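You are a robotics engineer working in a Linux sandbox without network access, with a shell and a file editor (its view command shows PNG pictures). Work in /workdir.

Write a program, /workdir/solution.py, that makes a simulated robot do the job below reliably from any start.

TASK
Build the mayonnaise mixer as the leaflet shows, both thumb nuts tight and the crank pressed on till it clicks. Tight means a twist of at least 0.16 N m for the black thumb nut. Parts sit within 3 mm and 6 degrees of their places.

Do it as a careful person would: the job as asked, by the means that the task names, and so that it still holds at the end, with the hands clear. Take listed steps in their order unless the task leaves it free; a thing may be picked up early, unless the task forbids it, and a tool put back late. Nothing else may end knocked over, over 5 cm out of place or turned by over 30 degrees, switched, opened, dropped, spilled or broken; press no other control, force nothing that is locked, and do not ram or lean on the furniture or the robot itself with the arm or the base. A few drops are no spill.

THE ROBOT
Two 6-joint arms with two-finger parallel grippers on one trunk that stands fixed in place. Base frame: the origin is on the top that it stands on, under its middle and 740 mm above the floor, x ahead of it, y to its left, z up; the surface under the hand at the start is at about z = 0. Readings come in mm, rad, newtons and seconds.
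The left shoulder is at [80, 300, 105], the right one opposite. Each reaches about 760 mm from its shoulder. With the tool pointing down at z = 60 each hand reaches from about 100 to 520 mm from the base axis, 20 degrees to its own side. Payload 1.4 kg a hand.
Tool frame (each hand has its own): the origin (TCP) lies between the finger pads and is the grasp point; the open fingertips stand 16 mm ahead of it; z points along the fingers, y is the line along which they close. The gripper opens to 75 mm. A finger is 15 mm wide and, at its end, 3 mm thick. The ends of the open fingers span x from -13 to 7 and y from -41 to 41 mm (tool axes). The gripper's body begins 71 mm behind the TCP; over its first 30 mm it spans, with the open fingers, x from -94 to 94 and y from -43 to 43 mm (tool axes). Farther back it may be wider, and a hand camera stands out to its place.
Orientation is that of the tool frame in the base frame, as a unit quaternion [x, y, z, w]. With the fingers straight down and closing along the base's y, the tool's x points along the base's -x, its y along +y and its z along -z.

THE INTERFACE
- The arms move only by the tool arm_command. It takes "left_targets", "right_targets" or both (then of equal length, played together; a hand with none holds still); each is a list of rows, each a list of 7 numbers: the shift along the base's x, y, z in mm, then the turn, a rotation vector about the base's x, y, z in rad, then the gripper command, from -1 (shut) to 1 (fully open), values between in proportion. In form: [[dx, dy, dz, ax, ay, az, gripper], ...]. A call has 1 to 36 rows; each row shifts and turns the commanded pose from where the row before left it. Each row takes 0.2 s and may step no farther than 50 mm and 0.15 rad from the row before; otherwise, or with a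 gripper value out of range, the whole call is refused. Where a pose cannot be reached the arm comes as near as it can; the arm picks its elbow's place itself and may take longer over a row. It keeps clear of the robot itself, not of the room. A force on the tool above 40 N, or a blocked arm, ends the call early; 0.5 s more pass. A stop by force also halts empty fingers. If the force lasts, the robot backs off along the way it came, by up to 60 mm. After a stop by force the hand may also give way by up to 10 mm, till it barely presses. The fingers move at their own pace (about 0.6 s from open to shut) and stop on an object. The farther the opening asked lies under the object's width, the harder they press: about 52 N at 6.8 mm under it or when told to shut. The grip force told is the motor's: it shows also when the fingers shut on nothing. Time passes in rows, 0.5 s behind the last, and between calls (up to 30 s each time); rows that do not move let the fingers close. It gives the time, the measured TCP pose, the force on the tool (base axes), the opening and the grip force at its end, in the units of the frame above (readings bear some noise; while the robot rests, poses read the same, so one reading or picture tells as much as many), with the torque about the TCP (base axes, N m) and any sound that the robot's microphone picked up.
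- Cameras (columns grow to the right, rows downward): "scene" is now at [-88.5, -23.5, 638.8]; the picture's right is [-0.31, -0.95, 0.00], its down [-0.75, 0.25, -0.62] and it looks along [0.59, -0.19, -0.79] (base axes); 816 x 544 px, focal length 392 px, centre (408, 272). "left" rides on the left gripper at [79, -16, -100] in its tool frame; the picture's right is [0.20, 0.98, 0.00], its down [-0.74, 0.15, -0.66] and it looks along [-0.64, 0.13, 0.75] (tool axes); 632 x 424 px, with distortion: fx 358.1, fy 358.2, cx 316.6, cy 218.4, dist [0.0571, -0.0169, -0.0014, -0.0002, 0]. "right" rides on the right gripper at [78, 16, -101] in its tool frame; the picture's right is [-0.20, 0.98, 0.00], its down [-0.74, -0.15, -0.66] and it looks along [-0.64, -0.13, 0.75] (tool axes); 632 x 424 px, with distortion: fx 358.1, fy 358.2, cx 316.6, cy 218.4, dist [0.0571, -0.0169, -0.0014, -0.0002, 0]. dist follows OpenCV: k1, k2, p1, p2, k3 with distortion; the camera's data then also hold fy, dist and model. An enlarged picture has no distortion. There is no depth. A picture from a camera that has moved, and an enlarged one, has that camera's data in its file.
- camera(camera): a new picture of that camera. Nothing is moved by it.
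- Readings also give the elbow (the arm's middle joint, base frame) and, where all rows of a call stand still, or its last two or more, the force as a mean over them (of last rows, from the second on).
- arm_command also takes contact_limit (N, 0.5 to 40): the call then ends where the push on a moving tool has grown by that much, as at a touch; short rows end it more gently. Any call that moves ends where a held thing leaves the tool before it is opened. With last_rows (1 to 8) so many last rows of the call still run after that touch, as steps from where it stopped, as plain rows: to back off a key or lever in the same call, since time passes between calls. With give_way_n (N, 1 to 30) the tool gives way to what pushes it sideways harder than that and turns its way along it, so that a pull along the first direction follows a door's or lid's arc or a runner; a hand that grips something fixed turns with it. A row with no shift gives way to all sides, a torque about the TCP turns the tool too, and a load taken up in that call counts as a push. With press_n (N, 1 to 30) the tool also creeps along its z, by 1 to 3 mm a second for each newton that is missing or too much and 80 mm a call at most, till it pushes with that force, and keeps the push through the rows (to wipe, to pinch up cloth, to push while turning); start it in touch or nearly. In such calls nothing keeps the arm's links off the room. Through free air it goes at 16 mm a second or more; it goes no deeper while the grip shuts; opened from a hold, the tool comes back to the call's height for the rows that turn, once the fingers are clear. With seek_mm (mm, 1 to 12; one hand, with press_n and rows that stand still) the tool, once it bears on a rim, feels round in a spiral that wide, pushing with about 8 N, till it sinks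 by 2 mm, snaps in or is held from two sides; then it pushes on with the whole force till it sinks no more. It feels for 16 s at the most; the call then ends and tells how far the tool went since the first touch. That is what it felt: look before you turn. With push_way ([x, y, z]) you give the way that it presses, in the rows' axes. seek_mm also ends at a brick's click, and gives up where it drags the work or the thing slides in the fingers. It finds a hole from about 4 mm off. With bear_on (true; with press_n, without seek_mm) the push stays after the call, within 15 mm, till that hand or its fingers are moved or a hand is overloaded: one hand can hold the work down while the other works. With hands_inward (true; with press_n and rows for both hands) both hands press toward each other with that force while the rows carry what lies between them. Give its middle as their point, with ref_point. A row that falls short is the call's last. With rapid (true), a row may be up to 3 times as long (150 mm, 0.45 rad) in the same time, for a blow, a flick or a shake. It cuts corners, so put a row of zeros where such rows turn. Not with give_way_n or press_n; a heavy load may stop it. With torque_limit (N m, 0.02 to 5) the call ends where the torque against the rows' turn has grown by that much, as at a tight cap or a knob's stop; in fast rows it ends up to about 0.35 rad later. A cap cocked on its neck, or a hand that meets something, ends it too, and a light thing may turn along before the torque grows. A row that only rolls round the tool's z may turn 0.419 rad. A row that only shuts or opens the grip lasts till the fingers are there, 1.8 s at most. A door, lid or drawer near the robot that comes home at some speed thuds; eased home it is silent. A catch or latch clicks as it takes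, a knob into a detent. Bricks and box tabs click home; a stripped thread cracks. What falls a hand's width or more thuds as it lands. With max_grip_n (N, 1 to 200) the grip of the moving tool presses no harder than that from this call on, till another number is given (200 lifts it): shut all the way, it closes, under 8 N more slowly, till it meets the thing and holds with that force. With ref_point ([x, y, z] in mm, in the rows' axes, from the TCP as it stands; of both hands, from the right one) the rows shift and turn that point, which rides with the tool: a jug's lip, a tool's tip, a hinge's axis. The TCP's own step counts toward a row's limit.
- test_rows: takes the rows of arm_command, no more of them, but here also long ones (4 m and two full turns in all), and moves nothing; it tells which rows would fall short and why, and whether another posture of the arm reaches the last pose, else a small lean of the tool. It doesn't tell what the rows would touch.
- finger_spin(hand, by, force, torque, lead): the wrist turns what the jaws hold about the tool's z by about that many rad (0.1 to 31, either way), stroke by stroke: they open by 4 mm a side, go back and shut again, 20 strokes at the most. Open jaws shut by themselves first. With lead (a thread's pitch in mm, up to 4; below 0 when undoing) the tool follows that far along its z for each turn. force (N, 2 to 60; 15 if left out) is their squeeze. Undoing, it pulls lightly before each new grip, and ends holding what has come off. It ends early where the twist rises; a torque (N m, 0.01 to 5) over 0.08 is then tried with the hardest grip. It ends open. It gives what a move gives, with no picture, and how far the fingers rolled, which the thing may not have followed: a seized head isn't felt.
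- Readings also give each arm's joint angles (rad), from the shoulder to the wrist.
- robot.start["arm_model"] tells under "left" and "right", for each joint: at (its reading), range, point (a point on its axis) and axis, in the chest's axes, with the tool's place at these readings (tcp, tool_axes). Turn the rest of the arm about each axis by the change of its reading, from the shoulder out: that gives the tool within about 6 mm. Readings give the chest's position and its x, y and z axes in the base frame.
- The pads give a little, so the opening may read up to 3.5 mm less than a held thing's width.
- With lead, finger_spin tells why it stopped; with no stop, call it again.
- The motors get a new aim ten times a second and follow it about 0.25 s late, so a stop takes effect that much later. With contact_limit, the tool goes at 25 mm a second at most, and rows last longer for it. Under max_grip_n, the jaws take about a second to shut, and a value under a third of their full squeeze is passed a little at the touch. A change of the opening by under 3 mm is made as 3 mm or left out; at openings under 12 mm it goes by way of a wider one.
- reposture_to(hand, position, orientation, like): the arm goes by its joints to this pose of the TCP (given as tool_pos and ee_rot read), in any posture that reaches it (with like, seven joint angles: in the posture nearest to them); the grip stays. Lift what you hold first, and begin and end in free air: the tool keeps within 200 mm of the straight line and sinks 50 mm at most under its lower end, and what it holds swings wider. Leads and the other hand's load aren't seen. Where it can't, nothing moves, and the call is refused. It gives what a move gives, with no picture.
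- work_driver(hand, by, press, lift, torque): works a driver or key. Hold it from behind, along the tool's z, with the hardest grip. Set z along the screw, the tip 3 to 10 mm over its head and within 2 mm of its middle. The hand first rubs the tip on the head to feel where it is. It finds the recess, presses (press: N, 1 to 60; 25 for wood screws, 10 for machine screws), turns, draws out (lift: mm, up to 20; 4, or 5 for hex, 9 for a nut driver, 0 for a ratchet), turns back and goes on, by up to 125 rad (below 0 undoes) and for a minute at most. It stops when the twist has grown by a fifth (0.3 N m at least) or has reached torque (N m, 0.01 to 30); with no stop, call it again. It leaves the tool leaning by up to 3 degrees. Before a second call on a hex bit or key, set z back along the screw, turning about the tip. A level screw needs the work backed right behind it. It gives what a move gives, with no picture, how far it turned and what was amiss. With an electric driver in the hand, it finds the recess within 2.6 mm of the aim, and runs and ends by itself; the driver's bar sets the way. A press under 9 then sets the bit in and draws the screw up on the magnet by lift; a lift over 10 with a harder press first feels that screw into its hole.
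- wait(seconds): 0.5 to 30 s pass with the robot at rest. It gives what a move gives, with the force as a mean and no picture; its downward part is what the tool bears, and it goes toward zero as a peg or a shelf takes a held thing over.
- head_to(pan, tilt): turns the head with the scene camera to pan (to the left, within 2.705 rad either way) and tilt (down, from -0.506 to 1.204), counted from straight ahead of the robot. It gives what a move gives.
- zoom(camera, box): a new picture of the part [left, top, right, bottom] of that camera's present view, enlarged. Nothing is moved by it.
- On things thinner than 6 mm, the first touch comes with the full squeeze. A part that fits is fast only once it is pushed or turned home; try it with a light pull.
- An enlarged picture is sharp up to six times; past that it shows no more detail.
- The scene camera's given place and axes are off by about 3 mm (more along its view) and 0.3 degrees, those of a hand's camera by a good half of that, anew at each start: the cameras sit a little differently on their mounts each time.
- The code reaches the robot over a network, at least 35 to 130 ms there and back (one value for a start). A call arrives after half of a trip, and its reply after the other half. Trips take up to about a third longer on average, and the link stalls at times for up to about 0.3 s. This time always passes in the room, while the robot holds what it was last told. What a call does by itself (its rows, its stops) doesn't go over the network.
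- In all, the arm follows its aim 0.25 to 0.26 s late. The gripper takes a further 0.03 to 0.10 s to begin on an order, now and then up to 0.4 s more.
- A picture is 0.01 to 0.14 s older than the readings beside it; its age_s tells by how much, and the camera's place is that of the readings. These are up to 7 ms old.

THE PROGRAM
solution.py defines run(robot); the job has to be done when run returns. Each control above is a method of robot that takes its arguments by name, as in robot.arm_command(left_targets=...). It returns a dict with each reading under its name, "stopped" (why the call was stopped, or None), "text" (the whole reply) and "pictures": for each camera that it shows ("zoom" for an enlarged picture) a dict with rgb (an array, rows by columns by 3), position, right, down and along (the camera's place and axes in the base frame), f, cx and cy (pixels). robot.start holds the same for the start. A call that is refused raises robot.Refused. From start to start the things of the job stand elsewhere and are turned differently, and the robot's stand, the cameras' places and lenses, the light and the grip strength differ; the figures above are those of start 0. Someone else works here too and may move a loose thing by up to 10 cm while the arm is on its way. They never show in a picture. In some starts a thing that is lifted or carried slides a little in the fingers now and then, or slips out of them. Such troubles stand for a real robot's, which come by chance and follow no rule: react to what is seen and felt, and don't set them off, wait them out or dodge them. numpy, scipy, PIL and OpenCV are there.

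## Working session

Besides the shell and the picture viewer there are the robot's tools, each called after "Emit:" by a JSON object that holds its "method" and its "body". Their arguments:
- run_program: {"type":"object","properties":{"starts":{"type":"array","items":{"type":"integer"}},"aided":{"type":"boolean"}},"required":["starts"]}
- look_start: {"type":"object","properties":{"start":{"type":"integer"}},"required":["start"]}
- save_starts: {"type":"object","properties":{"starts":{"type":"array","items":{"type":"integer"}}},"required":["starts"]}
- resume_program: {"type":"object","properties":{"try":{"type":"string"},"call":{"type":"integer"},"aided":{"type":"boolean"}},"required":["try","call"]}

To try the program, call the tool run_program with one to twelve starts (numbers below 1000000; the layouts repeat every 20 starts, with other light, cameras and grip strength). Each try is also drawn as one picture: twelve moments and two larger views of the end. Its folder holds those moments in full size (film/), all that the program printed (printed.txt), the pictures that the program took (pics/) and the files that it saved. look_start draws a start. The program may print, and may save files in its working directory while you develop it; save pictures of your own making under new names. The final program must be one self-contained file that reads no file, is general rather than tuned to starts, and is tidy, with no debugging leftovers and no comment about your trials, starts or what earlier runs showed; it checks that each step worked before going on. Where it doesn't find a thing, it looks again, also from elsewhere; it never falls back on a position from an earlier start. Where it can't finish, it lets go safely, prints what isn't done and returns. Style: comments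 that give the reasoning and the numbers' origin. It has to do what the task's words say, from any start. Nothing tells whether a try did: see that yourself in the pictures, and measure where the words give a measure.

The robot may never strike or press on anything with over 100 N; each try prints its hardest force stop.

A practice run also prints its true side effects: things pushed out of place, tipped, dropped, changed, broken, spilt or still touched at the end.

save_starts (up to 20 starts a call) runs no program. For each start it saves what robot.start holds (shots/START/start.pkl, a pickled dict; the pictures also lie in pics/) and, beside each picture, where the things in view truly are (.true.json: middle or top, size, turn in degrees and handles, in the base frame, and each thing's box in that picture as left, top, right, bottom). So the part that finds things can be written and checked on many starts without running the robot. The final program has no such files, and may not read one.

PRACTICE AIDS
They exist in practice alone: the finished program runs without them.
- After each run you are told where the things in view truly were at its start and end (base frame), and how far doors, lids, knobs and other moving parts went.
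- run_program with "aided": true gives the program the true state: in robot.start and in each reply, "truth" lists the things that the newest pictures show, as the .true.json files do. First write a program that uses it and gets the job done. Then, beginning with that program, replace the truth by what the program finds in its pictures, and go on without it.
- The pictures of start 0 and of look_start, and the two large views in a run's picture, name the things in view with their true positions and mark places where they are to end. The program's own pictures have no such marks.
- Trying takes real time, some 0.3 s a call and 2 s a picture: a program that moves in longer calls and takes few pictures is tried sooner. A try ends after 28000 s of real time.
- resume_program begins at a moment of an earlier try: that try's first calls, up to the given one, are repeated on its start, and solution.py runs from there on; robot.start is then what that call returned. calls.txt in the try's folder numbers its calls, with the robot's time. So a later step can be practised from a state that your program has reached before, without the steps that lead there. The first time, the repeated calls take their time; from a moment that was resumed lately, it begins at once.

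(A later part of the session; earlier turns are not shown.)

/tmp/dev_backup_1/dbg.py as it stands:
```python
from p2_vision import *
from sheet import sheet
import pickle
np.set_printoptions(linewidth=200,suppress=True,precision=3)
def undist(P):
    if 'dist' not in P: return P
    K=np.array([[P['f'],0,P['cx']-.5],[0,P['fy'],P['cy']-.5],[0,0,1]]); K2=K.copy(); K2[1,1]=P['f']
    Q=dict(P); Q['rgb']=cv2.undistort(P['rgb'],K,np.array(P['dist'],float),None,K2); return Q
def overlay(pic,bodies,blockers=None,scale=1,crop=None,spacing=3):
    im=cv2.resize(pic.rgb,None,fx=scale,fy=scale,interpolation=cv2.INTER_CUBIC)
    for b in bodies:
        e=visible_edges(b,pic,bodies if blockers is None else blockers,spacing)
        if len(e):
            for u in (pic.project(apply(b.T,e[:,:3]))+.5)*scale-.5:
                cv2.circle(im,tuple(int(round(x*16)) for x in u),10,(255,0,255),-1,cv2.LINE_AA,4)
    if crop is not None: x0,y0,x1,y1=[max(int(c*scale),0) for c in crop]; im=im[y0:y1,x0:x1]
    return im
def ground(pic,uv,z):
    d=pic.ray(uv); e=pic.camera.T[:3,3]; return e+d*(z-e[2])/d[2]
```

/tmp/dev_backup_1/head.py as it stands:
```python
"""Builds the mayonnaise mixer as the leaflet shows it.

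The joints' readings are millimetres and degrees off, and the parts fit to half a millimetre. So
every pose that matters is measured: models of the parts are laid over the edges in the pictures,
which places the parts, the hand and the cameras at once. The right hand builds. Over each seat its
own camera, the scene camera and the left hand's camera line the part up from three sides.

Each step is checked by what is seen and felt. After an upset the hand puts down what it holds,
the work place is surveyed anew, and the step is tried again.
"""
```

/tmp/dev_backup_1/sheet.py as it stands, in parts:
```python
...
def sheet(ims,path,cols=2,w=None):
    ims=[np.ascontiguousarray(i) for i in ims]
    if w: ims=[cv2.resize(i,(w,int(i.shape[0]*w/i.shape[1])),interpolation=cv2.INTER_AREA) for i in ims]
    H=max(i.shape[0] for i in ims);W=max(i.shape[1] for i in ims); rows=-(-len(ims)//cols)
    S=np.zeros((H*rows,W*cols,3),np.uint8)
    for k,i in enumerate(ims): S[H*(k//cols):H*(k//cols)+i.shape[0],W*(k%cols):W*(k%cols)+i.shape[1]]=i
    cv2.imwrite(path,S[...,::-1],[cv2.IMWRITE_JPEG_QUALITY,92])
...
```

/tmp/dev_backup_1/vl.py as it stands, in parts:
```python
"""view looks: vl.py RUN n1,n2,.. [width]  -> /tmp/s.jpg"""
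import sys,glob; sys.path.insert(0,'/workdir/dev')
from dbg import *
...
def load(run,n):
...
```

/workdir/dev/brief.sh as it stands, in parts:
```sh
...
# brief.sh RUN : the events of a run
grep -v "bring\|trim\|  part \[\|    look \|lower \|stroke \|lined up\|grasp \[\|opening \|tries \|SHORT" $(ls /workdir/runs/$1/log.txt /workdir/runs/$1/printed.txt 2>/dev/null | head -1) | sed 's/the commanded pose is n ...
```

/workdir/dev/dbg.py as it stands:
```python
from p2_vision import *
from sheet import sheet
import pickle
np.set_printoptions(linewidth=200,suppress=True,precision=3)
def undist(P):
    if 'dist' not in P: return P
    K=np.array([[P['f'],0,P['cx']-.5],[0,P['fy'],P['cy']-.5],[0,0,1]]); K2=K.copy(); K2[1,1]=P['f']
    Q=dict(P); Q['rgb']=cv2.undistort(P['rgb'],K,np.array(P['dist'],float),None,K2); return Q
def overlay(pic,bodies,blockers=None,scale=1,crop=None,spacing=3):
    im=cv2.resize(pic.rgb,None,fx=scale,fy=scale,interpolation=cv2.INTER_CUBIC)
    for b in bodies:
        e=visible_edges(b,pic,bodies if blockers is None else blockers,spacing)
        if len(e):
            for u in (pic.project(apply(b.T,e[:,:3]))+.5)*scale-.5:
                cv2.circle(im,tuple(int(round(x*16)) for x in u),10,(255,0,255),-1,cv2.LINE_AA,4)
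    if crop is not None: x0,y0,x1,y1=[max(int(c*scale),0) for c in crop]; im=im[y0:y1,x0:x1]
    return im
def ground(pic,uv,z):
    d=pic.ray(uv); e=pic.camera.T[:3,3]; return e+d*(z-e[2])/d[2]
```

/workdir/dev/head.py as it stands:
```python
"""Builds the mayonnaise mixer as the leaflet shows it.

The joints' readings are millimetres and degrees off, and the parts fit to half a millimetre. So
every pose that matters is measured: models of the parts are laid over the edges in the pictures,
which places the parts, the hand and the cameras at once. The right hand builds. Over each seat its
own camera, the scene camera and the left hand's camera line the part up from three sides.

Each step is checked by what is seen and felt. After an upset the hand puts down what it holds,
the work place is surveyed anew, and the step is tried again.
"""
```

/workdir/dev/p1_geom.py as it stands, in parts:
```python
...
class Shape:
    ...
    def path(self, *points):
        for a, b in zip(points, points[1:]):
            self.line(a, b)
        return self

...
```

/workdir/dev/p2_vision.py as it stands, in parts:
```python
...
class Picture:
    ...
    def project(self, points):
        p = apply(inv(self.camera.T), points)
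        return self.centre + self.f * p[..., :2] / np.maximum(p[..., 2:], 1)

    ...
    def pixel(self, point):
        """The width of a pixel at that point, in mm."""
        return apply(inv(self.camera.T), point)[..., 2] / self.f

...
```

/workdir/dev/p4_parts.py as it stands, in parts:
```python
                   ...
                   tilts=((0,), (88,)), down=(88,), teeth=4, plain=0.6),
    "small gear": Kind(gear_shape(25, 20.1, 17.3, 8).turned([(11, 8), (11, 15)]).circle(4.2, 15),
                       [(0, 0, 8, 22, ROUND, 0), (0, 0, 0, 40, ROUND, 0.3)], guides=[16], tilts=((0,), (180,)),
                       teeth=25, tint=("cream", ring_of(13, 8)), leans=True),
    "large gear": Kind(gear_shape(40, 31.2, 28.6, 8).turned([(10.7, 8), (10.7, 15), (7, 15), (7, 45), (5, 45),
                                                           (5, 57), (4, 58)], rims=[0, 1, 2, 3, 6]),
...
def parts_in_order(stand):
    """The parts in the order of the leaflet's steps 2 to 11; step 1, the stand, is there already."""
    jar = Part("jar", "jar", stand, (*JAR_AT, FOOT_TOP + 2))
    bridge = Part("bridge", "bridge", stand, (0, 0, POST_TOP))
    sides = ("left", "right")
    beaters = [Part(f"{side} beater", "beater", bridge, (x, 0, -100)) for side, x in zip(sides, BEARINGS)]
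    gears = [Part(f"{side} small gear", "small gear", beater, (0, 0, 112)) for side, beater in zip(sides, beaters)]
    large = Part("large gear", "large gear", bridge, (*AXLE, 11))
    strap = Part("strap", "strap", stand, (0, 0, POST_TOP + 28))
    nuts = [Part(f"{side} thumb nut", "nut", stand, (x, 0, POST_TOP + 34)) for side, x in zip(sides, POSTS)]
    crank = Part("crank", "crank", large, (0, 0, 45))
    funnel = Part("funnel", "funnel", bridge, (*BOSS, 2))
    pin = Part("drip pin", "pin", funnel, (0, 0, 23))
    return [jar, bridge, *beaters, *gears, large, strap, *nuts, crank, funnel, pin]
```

```bash
cd /workdir/runs; cat > /tmp/drops.py <<'EOF'
"""drops.py RUNPREFIX names -> sheet of landing places"""
import sys,glob,re,pickle,cv2,numpy as np,os
sys.path.insert(0,'/workdir/dev')
from vl import *
TN={'jar':'mixer jar','bridge':'mixer bridge','strap':'gear strap','funnel':'oil funnel','drip pin':'drip pin','crank':'mixer crank','thumb nut':'black thumb nut','small gear':'small gear','large gear':'large gear','beater':'wire beater'}
ims=[]
for d in sorted(glob.glob(f'/workdir/runs/{sys.argv[1]}_*')):
    L=open(d+'/log.txt').read().splitlines(); truth=pickle.load(open(d+'/truth.pkl','rb')); last=0; call=0
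    for i,l in enumerate(L):
        m=re.match(r'\s+look (\d+)',l)
        if m: last=int(m.group(1))
        m=re.match(r'== .* call (\d+)',l)
        if m: call=int(m.group(1))
        m=re.match(r'DROP ([a-z ]+):',l)
        if m and any(k in m.group(1) for k in sys.argv[2].split(',')):
            kind=re.sub('left |right ','',m.group(1))
            n=min(int(os.path.basename(f)[:3]) for f in glob.glob(d+'/looks/*_stock.pkl') if int(os.path.basename(f)[:3])>last)
            c2=next((int(re.search(r'call (\d+)',x).group(1)) for x in L[i:] if x.startswith('== ')),10**6)
            ks=[k for k in sorted(truth) if k>call]; 
            run=[k for k in ks if k+1 in truth and k+2 in truth and k+3 in truth and k+4 in truth][0]
            ts={tuple(t['centre']):t for k in range(run,run+12) for t in truth.get(k,[]) if t['name']==TN[kind]}
            ok=any(x.startswith('OK '+m.group(1)) for x in L[i:])
            print(d[-3:],m.group(1),'stock',n,'OK' if ok else 'FAIL',[(t['centre'],t['yaw'],t.get('tilt'),t['foot_top_z']) for t in ts.values()])
            if ok and 'all' not in sys.argv: continue
            dd,allb,bodies,arms,pics=load(os.path.basename(d),n); p=pics[0]
            c=next((t['centre'] for t in ts.values() if t['centre'][2]<150),allb['stand'].T[:3,3])
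            u,v=p.project(np.array(c,float)).astype(int); h=int((150 if kind in('bridge','strap') else 90)/p.pixel(np.array(c,float)))
            im=np.pad(p.rgb,((h,h),(h,h),(0,0)))[v+h-int(h*.7):v+h+int(h*.7),u:u+2*h]
            ims.append(cv2.putText(cv2.resize(im,(460,322)),f'{d[-3:]} {kind} {n}',(5,20),0,.6,(255,255,0),2))
sheet(ims,'/tmp/s.jpg',4,None)
EOF
python /tmp/drops.py 033 jar,bridge,strap,nut,crank,funnel,pin
```

```text
312 jar stock 6 OK [([488.0, 15.0, 65.0], -89.0, 0, [12.0, 117.0]), ([488.0, 16.0, 65.0], -89.0, 0, [12.0, 118.0])]
312 bridge stock 16 FAIL [([499.0, -231.0, 26.0], -93.0, 0, [12.0, 40.0]), ([499.0, -232.0, 26.0], -93.0, 0, [12.0, 40.0]), ([495.0, -233.0, 35.0], -93.0, 2, [19.0, 51.0]), ([496.0, -233.0, 43.0], -93.0, 2, [27.0, 59.0]), ([513.0, -200.0, 36.0], -106.0, 130, [-1.0, 73.0])]
313 strap stock 52 FAIL [([425.0, -245.0, 23.0], -90.0, 0, [20.0, 26.0]), ([426.0, -245.0, 23.0], -90.0, 0, [20.0, 26.0]), ([423.0, -245.0, 38.0], -90.0, 1, [35.0, 41.0])]
313 crank stock 74 OK [([448.0, -17.0, 31.0], -151.0, 0, [12.0, 49.0]), ([447.0, -19.0, 45.0], -151.0, 1, [26.0, 64.0]), ([447.0, -18.0, 48.0], -151.0, 1, [29.0, 67.0])]
313 funnel stock 109 OK [([470.0, -543.0, 49.0], 53.0, 0, [12.0, 85.0]), ([470.0, -544.0, 49.0], 53.0, 1, [11.0, 86.0]), ([468.0, -543.0, 64.0], 53.0, 2, [27.0, 101.0])]
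313 drip pin stock 121 OK [([502.0, -479.0, 50.0], -91.0, 5, [11.0, 89.0]), ([501.0, -478.0, 97.0], -91.0, 5, [58.0, 136.0]), ([503.0, -479.0, 104.0], -91.0, 4, [65.0, 143.0])]
314 jar stock 6 OK [([440.0, 23.0, 65.0], 127.0, 0, [12.0, 117.0]), ([440.0, 24.0, 65.0], 127.0, 1, [12.0, 118.0]), ([438.0, 24.0, 77.0], 127.0, 1, [23.0, 131.0]), ([437.0, 23.0, 87.0], 127.0, 1, [32.0, 141.0])]
314 bridge stock 18 FAIL [([499.0, -245.0, 26.0], -90.0, 0, [12.0, 40.0])]
315 strap stock 53 OK [([425.0, -245.0, 23.0], -90.0, 0, [20.0, 26.0]), ([424.0, -243.0, 38.0], -90.0, 1, [35.0, 42.0]), ([412.0, -253.0, 23.0], -90.0, 180, [20.0, 26.0])]
315 left thumb nut stock 67 FAIL [([272.0, -604.0, 12.0], -122.0, 57, [-6.0, 31.0]), ([337.0, -522.0, 20.0], 124.0, 0, [12.0, 28.0]), ([338.0, -523.0, 37.0], 124.0, 0, [29.0, 45.0]), ([397.0, -317.0, 25.0], 28.0, 157, [10.0, 39.0])]
315 right thumb nut stock 82 FAIL [([272.0, -604.0, 12.0], -122.0, 57, [-6.0, 31.0]), ([397.0, -317.0, 25.0], 28.0, 157, [10.0, 39.0])]
315 crank stock 104 OK [([441.0, -9.0, 31.0], 31.0, 0, [12.0, 49.0]), ([441.0, -8.0, 31.0], 31.0, 0, [12.0, 49.0])]
315 funnel stock 128 OK [([513.0, -557.0, 49.0], -36.0, 0, [12.0, 85.0]), ([513.0, -558.0, 49.0], -36.0, 0, [12.0, 85.0]), ([512.0, -558.0, 96.0], -36.0, 0, [59.0, 132.0]), ([513.0, -559.0, 102.0], -35.0, 0, [65.0, 138.0])]
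315 drip pin stock 138 OK [([500.0, -480.0, 50.0], -90.0, 0, [12.0, 88.0]), ([499.0, -479.0, 94.0], -90.0, 1, [56.0, 132.0]), ([500.0, -479.0, 102.0], -90.0, 0, [64.0, 140.0]), ([485.0, -387.0, 19.0], -138.0, 86, [7.0, 30.0])]
316 jar stock 6 OK [([412.0, 11.0, 65.0], 147.0, 0, [12.0, 117.0]), ([413.0, 11.0, 65.0], 147.0, 0, [12.0, 117.0])]
316 bridge stock 16 FAIL [([499.0, -245.0, 26.0], -90.0, 0, [12.0, 40.0]), ([500.0, -245.0, 26.0], -90.0, 0, [12.0, 40.0]), ([492.0, -246.0, 31.0], -90.0, 2, [16.0, 47.0])]
317 strap stock 55 OK [([425.0, -245.0, 23.0], -90.0, 0, [20.0, 26.0]), ([426.0, -245.0, 23.0], -90.0, 0, [20.0, 26.0]), ([423.0, -245.0, 35.0], -90.0, 1, [32.0, 39.0]), ([424.0, -246.0, 41.0], -90.0, 1, [37.0, 45.0]), ([426.0, -246.0, 23.0], -90.0, 0, [20.0, 26.0])]
317 left thumb nut stock 69 OK [([191.0, -422.0, 8.0], 72.0, 0, [0.0, 16.0]), ([334.0, -524.0, 20.0], 108.0, 0, [12.0, 28.0]), ([335.0, -523.0, 20.0], 108.0, 0, [12.0, 28.0]), ([336.0, -524.0, 35.0], 108.0, 0, [27.0, 44.0]), ([393.0, -317.0, 20.0], 152.0, 0, [12.0, 28.0])]
317 right thumb nut stock 87 OK [([191.0, -422.0, 8.0], 72.0, 2, [0.0, 17.0]), ([305.0, -160.0, 182.0], -95.0, 0, [174.0, 190.0]), ([190.0, -422.0, 25.0], 72.0, 1, [16.0, 33.0]), ([392.0, -476.0, 25.0], -115.0, 90, [8.0, 42.0])]
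317 crank stock 114 OK [([308.0, -530.0, 31.0], -58.0, 0, [12.0, 49.0]), ([306.0, -528.0, 45.0], -58.0, 1, [26.0, 64.0]), ([367.0, -494.0, 31.0], -35.0, 0, [12.0, 49.0])]
317 funnel stock 124 FAIL [([500.0, -555.0, 49.0], -90.0, 0, [12.0, 85.0]), ([500.0, -556.0, 49.0], -90.0, 1, [11.0, 86.0]), ([499.0, -555.0, 95.0], -90.0, 2, [57.0, 132.0]), ([500.0, -556.0, 102.0], -90.0, 1, [65.0, 140.0])]
318 jar stock 6 OK [([520.0, 37.0, 65.0], -79.0, 0, [12.0, 117.0]), ([519.0, 37.0, 66.0], -78.0, 1, [12.0, 119.0])]
318 bridge stock 16 FAIL [([499.0, -245.0, 26.0], -90.0, 0, [12.0, 40.0]), ([500.0, -245.0, 26.0], -90.0, 0, [12.0, 40.0]), ([492.0, -246.0, 34.0], -90.0, 2, [18.0, 49.0]), ([492.0, -246.0, 40.0], -90.0, 2, [24.0, 56.0])]
319 strap stock 56 FAIL [([425.0, -245.0, 23.0], -90.0, 0, [20.0, 26.0]), ([427.0, -245.0, 23.0], -90.0, 0, [20.0, 26.0]), ([424.0, -246.0, 36.0], -90.0, 1, [31.0, 41.0]), ([424.0, -246.0, 39.0], -90.0, 1, [34.0, 44.0])]
319 crank stock 76 OK [([447.0, -19.0, 31.0], -150.0, 0, [12.0, 49.0]), ([447.0, -20.0, 31.0], -150.0, 0, [12.0, 49.0]), ([447.0, -21.0, 31.0], -148.0, 2, [12.0, 50.0]), ([446.0, -21.0, 46.0], -148.0, 2, [26.0, 65.0])]
319 funnel stock 86 FAIL [([442.0, -498.0, 49.0], -172.0, 0, [12.0, 85.0]), ([438.0, -496.0, 61.0], -172.0, 1, [24.0, 98.0]), ([440.0, -497.0, 65.0], -172.0, 1, [28.0, 102.0]), ([440.0, -496.0, 65.0], -172.0, 1, [28.0, 102.0]), ([384.0, -296.0, 34.0], -80.0, 85, [-2.0, 70.0])]
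320 jar stock 6 OK [([424.0, -22.0, 65.0], 27.0, 0, [12.0, 117.0]), ([427.0, -21.0, 65.0], 25.0, 1, [12.0, 118.0]), ([424.0, -23.0, 76.0], 25.0, 1, [23.0, 130.0]), ([424.0, -22.0, 83.0], 25.0, 1, [29.0, 137.0])]
320 bridge stock 16 FAIL [([500.0, -246.0, 26.0], -90.0, 0, [12.0, 40.0]), ([501.0, -246.0, 26.0], -90.0, 0, [12.0, 40.0]), ([493.0, -247.0, 33.0], -90.0, 2, [18.0, 49.0]), ([492.0, -246.0, 39.0], -90.0, 2, [23.0, 55.0]), ([439.0, -245.0, 26.0], -104.0, 180, [12.0, 40.0])]
321 strap stock 52 FAIL [([425.0, -245.0, 23.0], -90.0, 0, [20.0, 26.0]), ([426.0, -245.0, 23.0], -90.0, 0, [20.0, 26.0]), ([425.0, -244.0, 37.0], -90.0, 0, [34.0, 41.0]), ([416.0, -247.0, 23.0], -91.0, 0, [20.0, 26.0])]
321 crank stock 70 OK [([448.0, -13.0, 31.0], -93.0, 0, [12.0, 49.0]), ([448.0, -14.0, 31.0], -93.0, 0, [12.0, 49.0])]
321 funnel stock 100 OK [([446.0, -522.0, 49.0], 116.0, 0, [12.0, 85.0]), ([446.0, -523.0, 49.0], 116.0, 0, [12.0, 85.0]), ([445.0, -522.0, 62.0], 116.0, 1, [25.0, 99.0]), ([446.0, -522.0, 67.0], 116.0, 0, [31.0, 104.0]), ([455.0, -529.0, 49.0], 115.0, 0, [12.0, 85.0])]
321 drip pin stock 111 FAIL [([500.0, -480.0, 50.0], -90.0, 0, [12.0, 88.0]), ([500.0, -480.0, 95.0], -90.0, 1, [57.0, 134.0]), ([500.0, -480.0, 98.0], -90.0, 1, [60.0, 136.0])]
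322 jar stock 6 OK [([469.0, 35.0, 65.0], -115.0, 0, [12.0, 117.0]), ([467.0, 36.0, 65.0], -116.0, 1, [12.0, 119.0]), ([463.0, 33.0, 74.0], -116.0, 2, [20.0, 128.0]), ([463.0, 33.0, 84.0], -116.0, 2, [30.0, 138.0])]
322 bridge stock 16 FAIL [([499.0, -245.0, 26.0], -90.0, 0, [12.0, 40.0]), ([492.0, -243.0, 32.0], -90.0, 2, [17.0, 48.0]), ([492.0, -243.0, 37.0], -90.0, 2, [21.0, 53.0])]
323 strap stock 56 FAIL [([425.0, -245.0, 23.0], -90.0, 0, [20.0, 26.0]), ([422.0, -244.0, 36.0], -90.0, 1, [32.0, 39.0]), ([422.0, -244.0, 38.0], -90.0, 1, [35.0, 42.0]), ([305.0, -256.0, 171.0], -90.0, 0, [168.0, 174.0])]
323 crank stock 152 OK [([440.0, -13.0, 31.0], 62.0, 0, [12.0, 49.0]), ([441.0, -12.0, 31.0], 62.0, 0, [12.0, 49.0]), ([441.0, -11.0, 48.0], 62.0, 0, [29.0, 67.0]), ([447.0, -87.0, 31.0], 31.0, 0, [12.0, 49.0])]
323 funnel stock 187 FAIL [([435.0, -518.0, 49.0], 32.0, 0, [12.0, 85.0]), ([435.0, -518.0, 48.0], 32.0, 0, [12.0, 85.0])]
```

View /tmp/s.jpg

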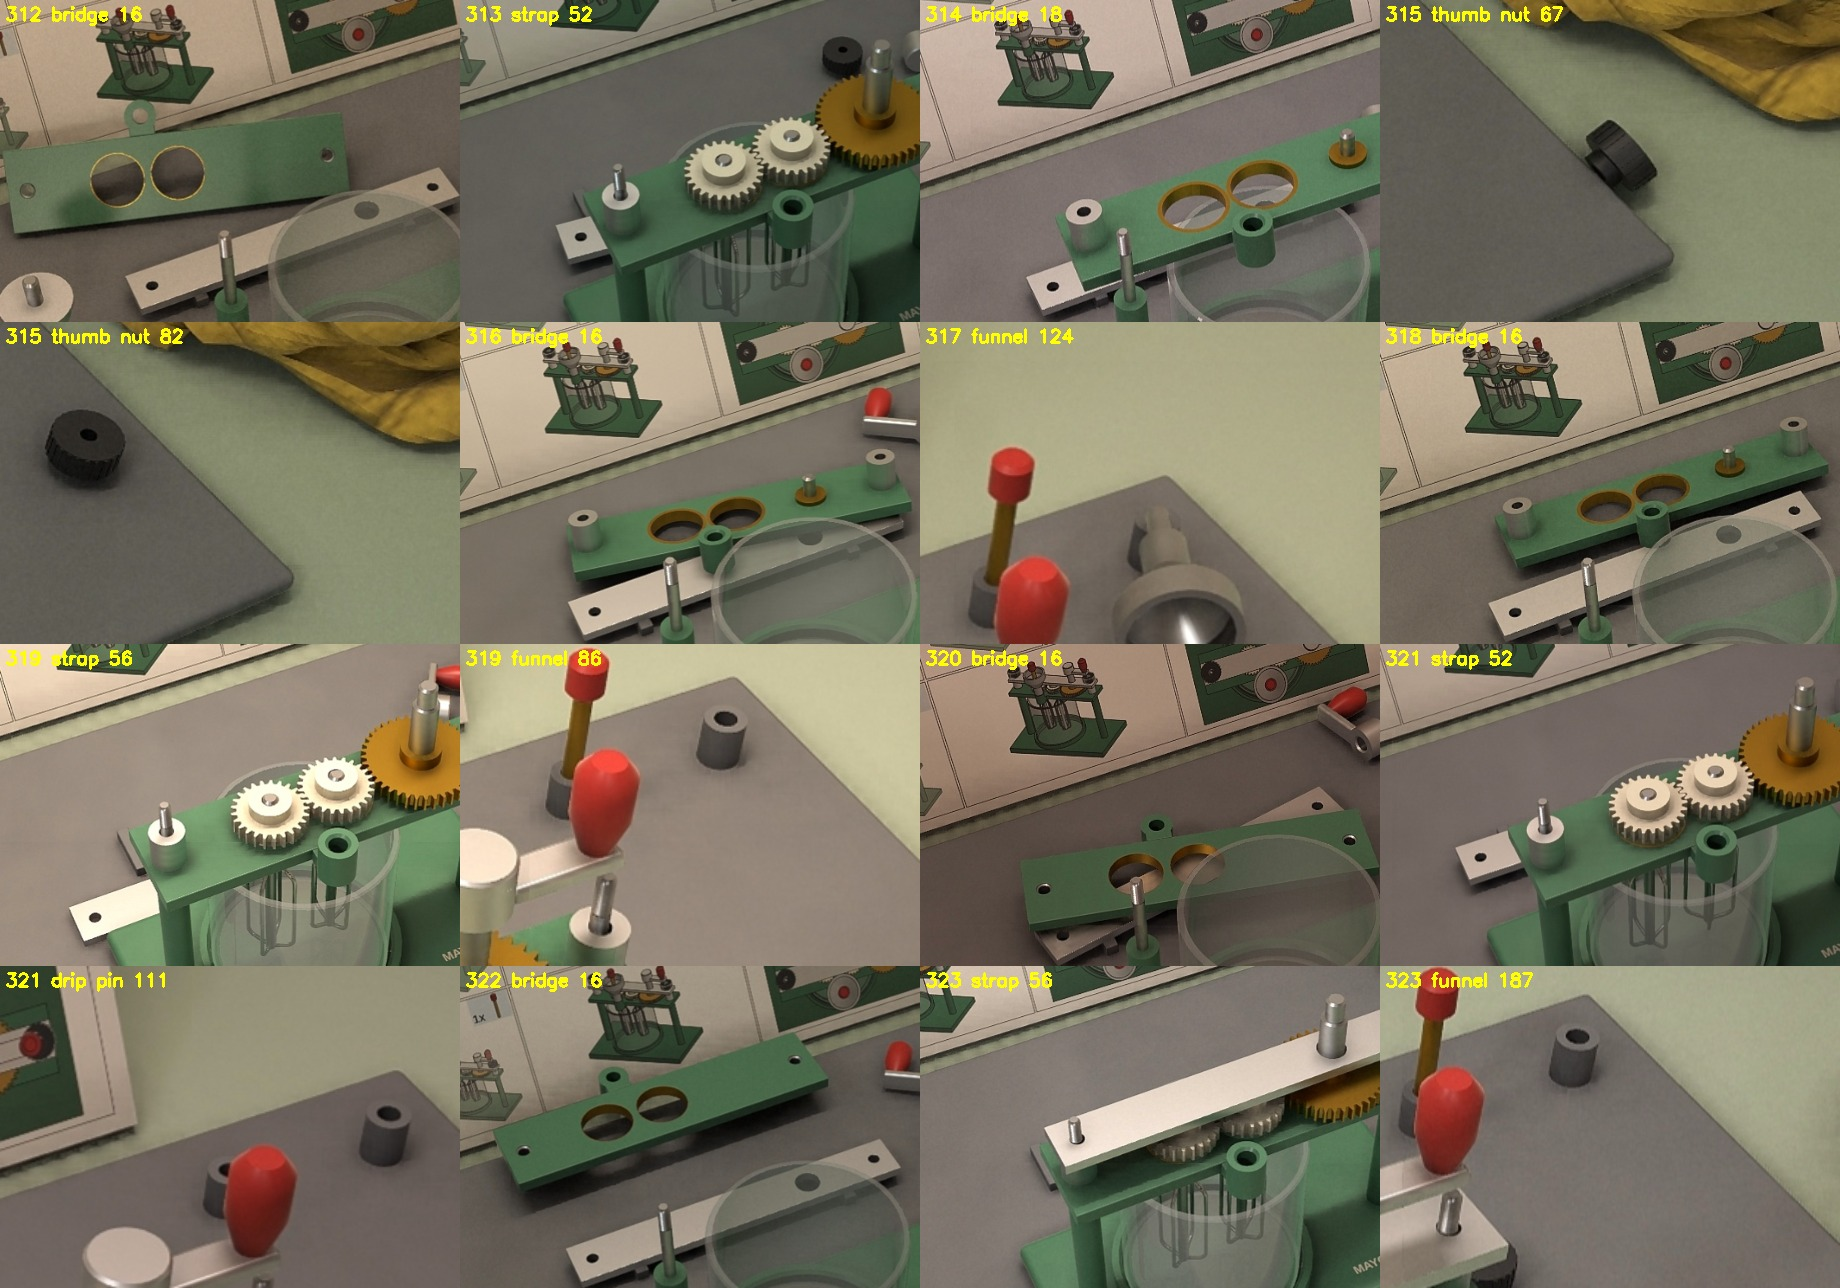

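```bash
cd /workdir; ls; ls runs | tail -5; wc -l dev/p*.py dev/head.py; python dev/build.py /workdir/solution.py; wc -l solution.py
```

```text
dev
pics
runs
shots
solution.py
start0
states
033_start319
033_start320
033_start321
033_start322
033_start323
   267 dev/p1_geom.py
   244 dev/p2_vision.py
   112 dev/p3_kin.py
   238 dev/p4_parts.py
   218 dev/p5_arm.py
   142 dev/p6_find.py
   292 dev/p7_bench.py
   306 dev/p8_plan.py
   505 dev/p9_job.py
    10 dev/head.py
  2334 total
unused: []
undefined: set()
2283 lines; over 120: []
['print(f"The {nut.name} took a twist of {twist:.2f} N m.")', 'print(f"{part.name}: {upset}")', 'print(f"On leaving: {upset}")', 'print(f"Stopping: {upset}")', 'print(f"Not built in: {\', \'.join(left)}." if left else "The mixer is built.")']
2283 solution.py
```

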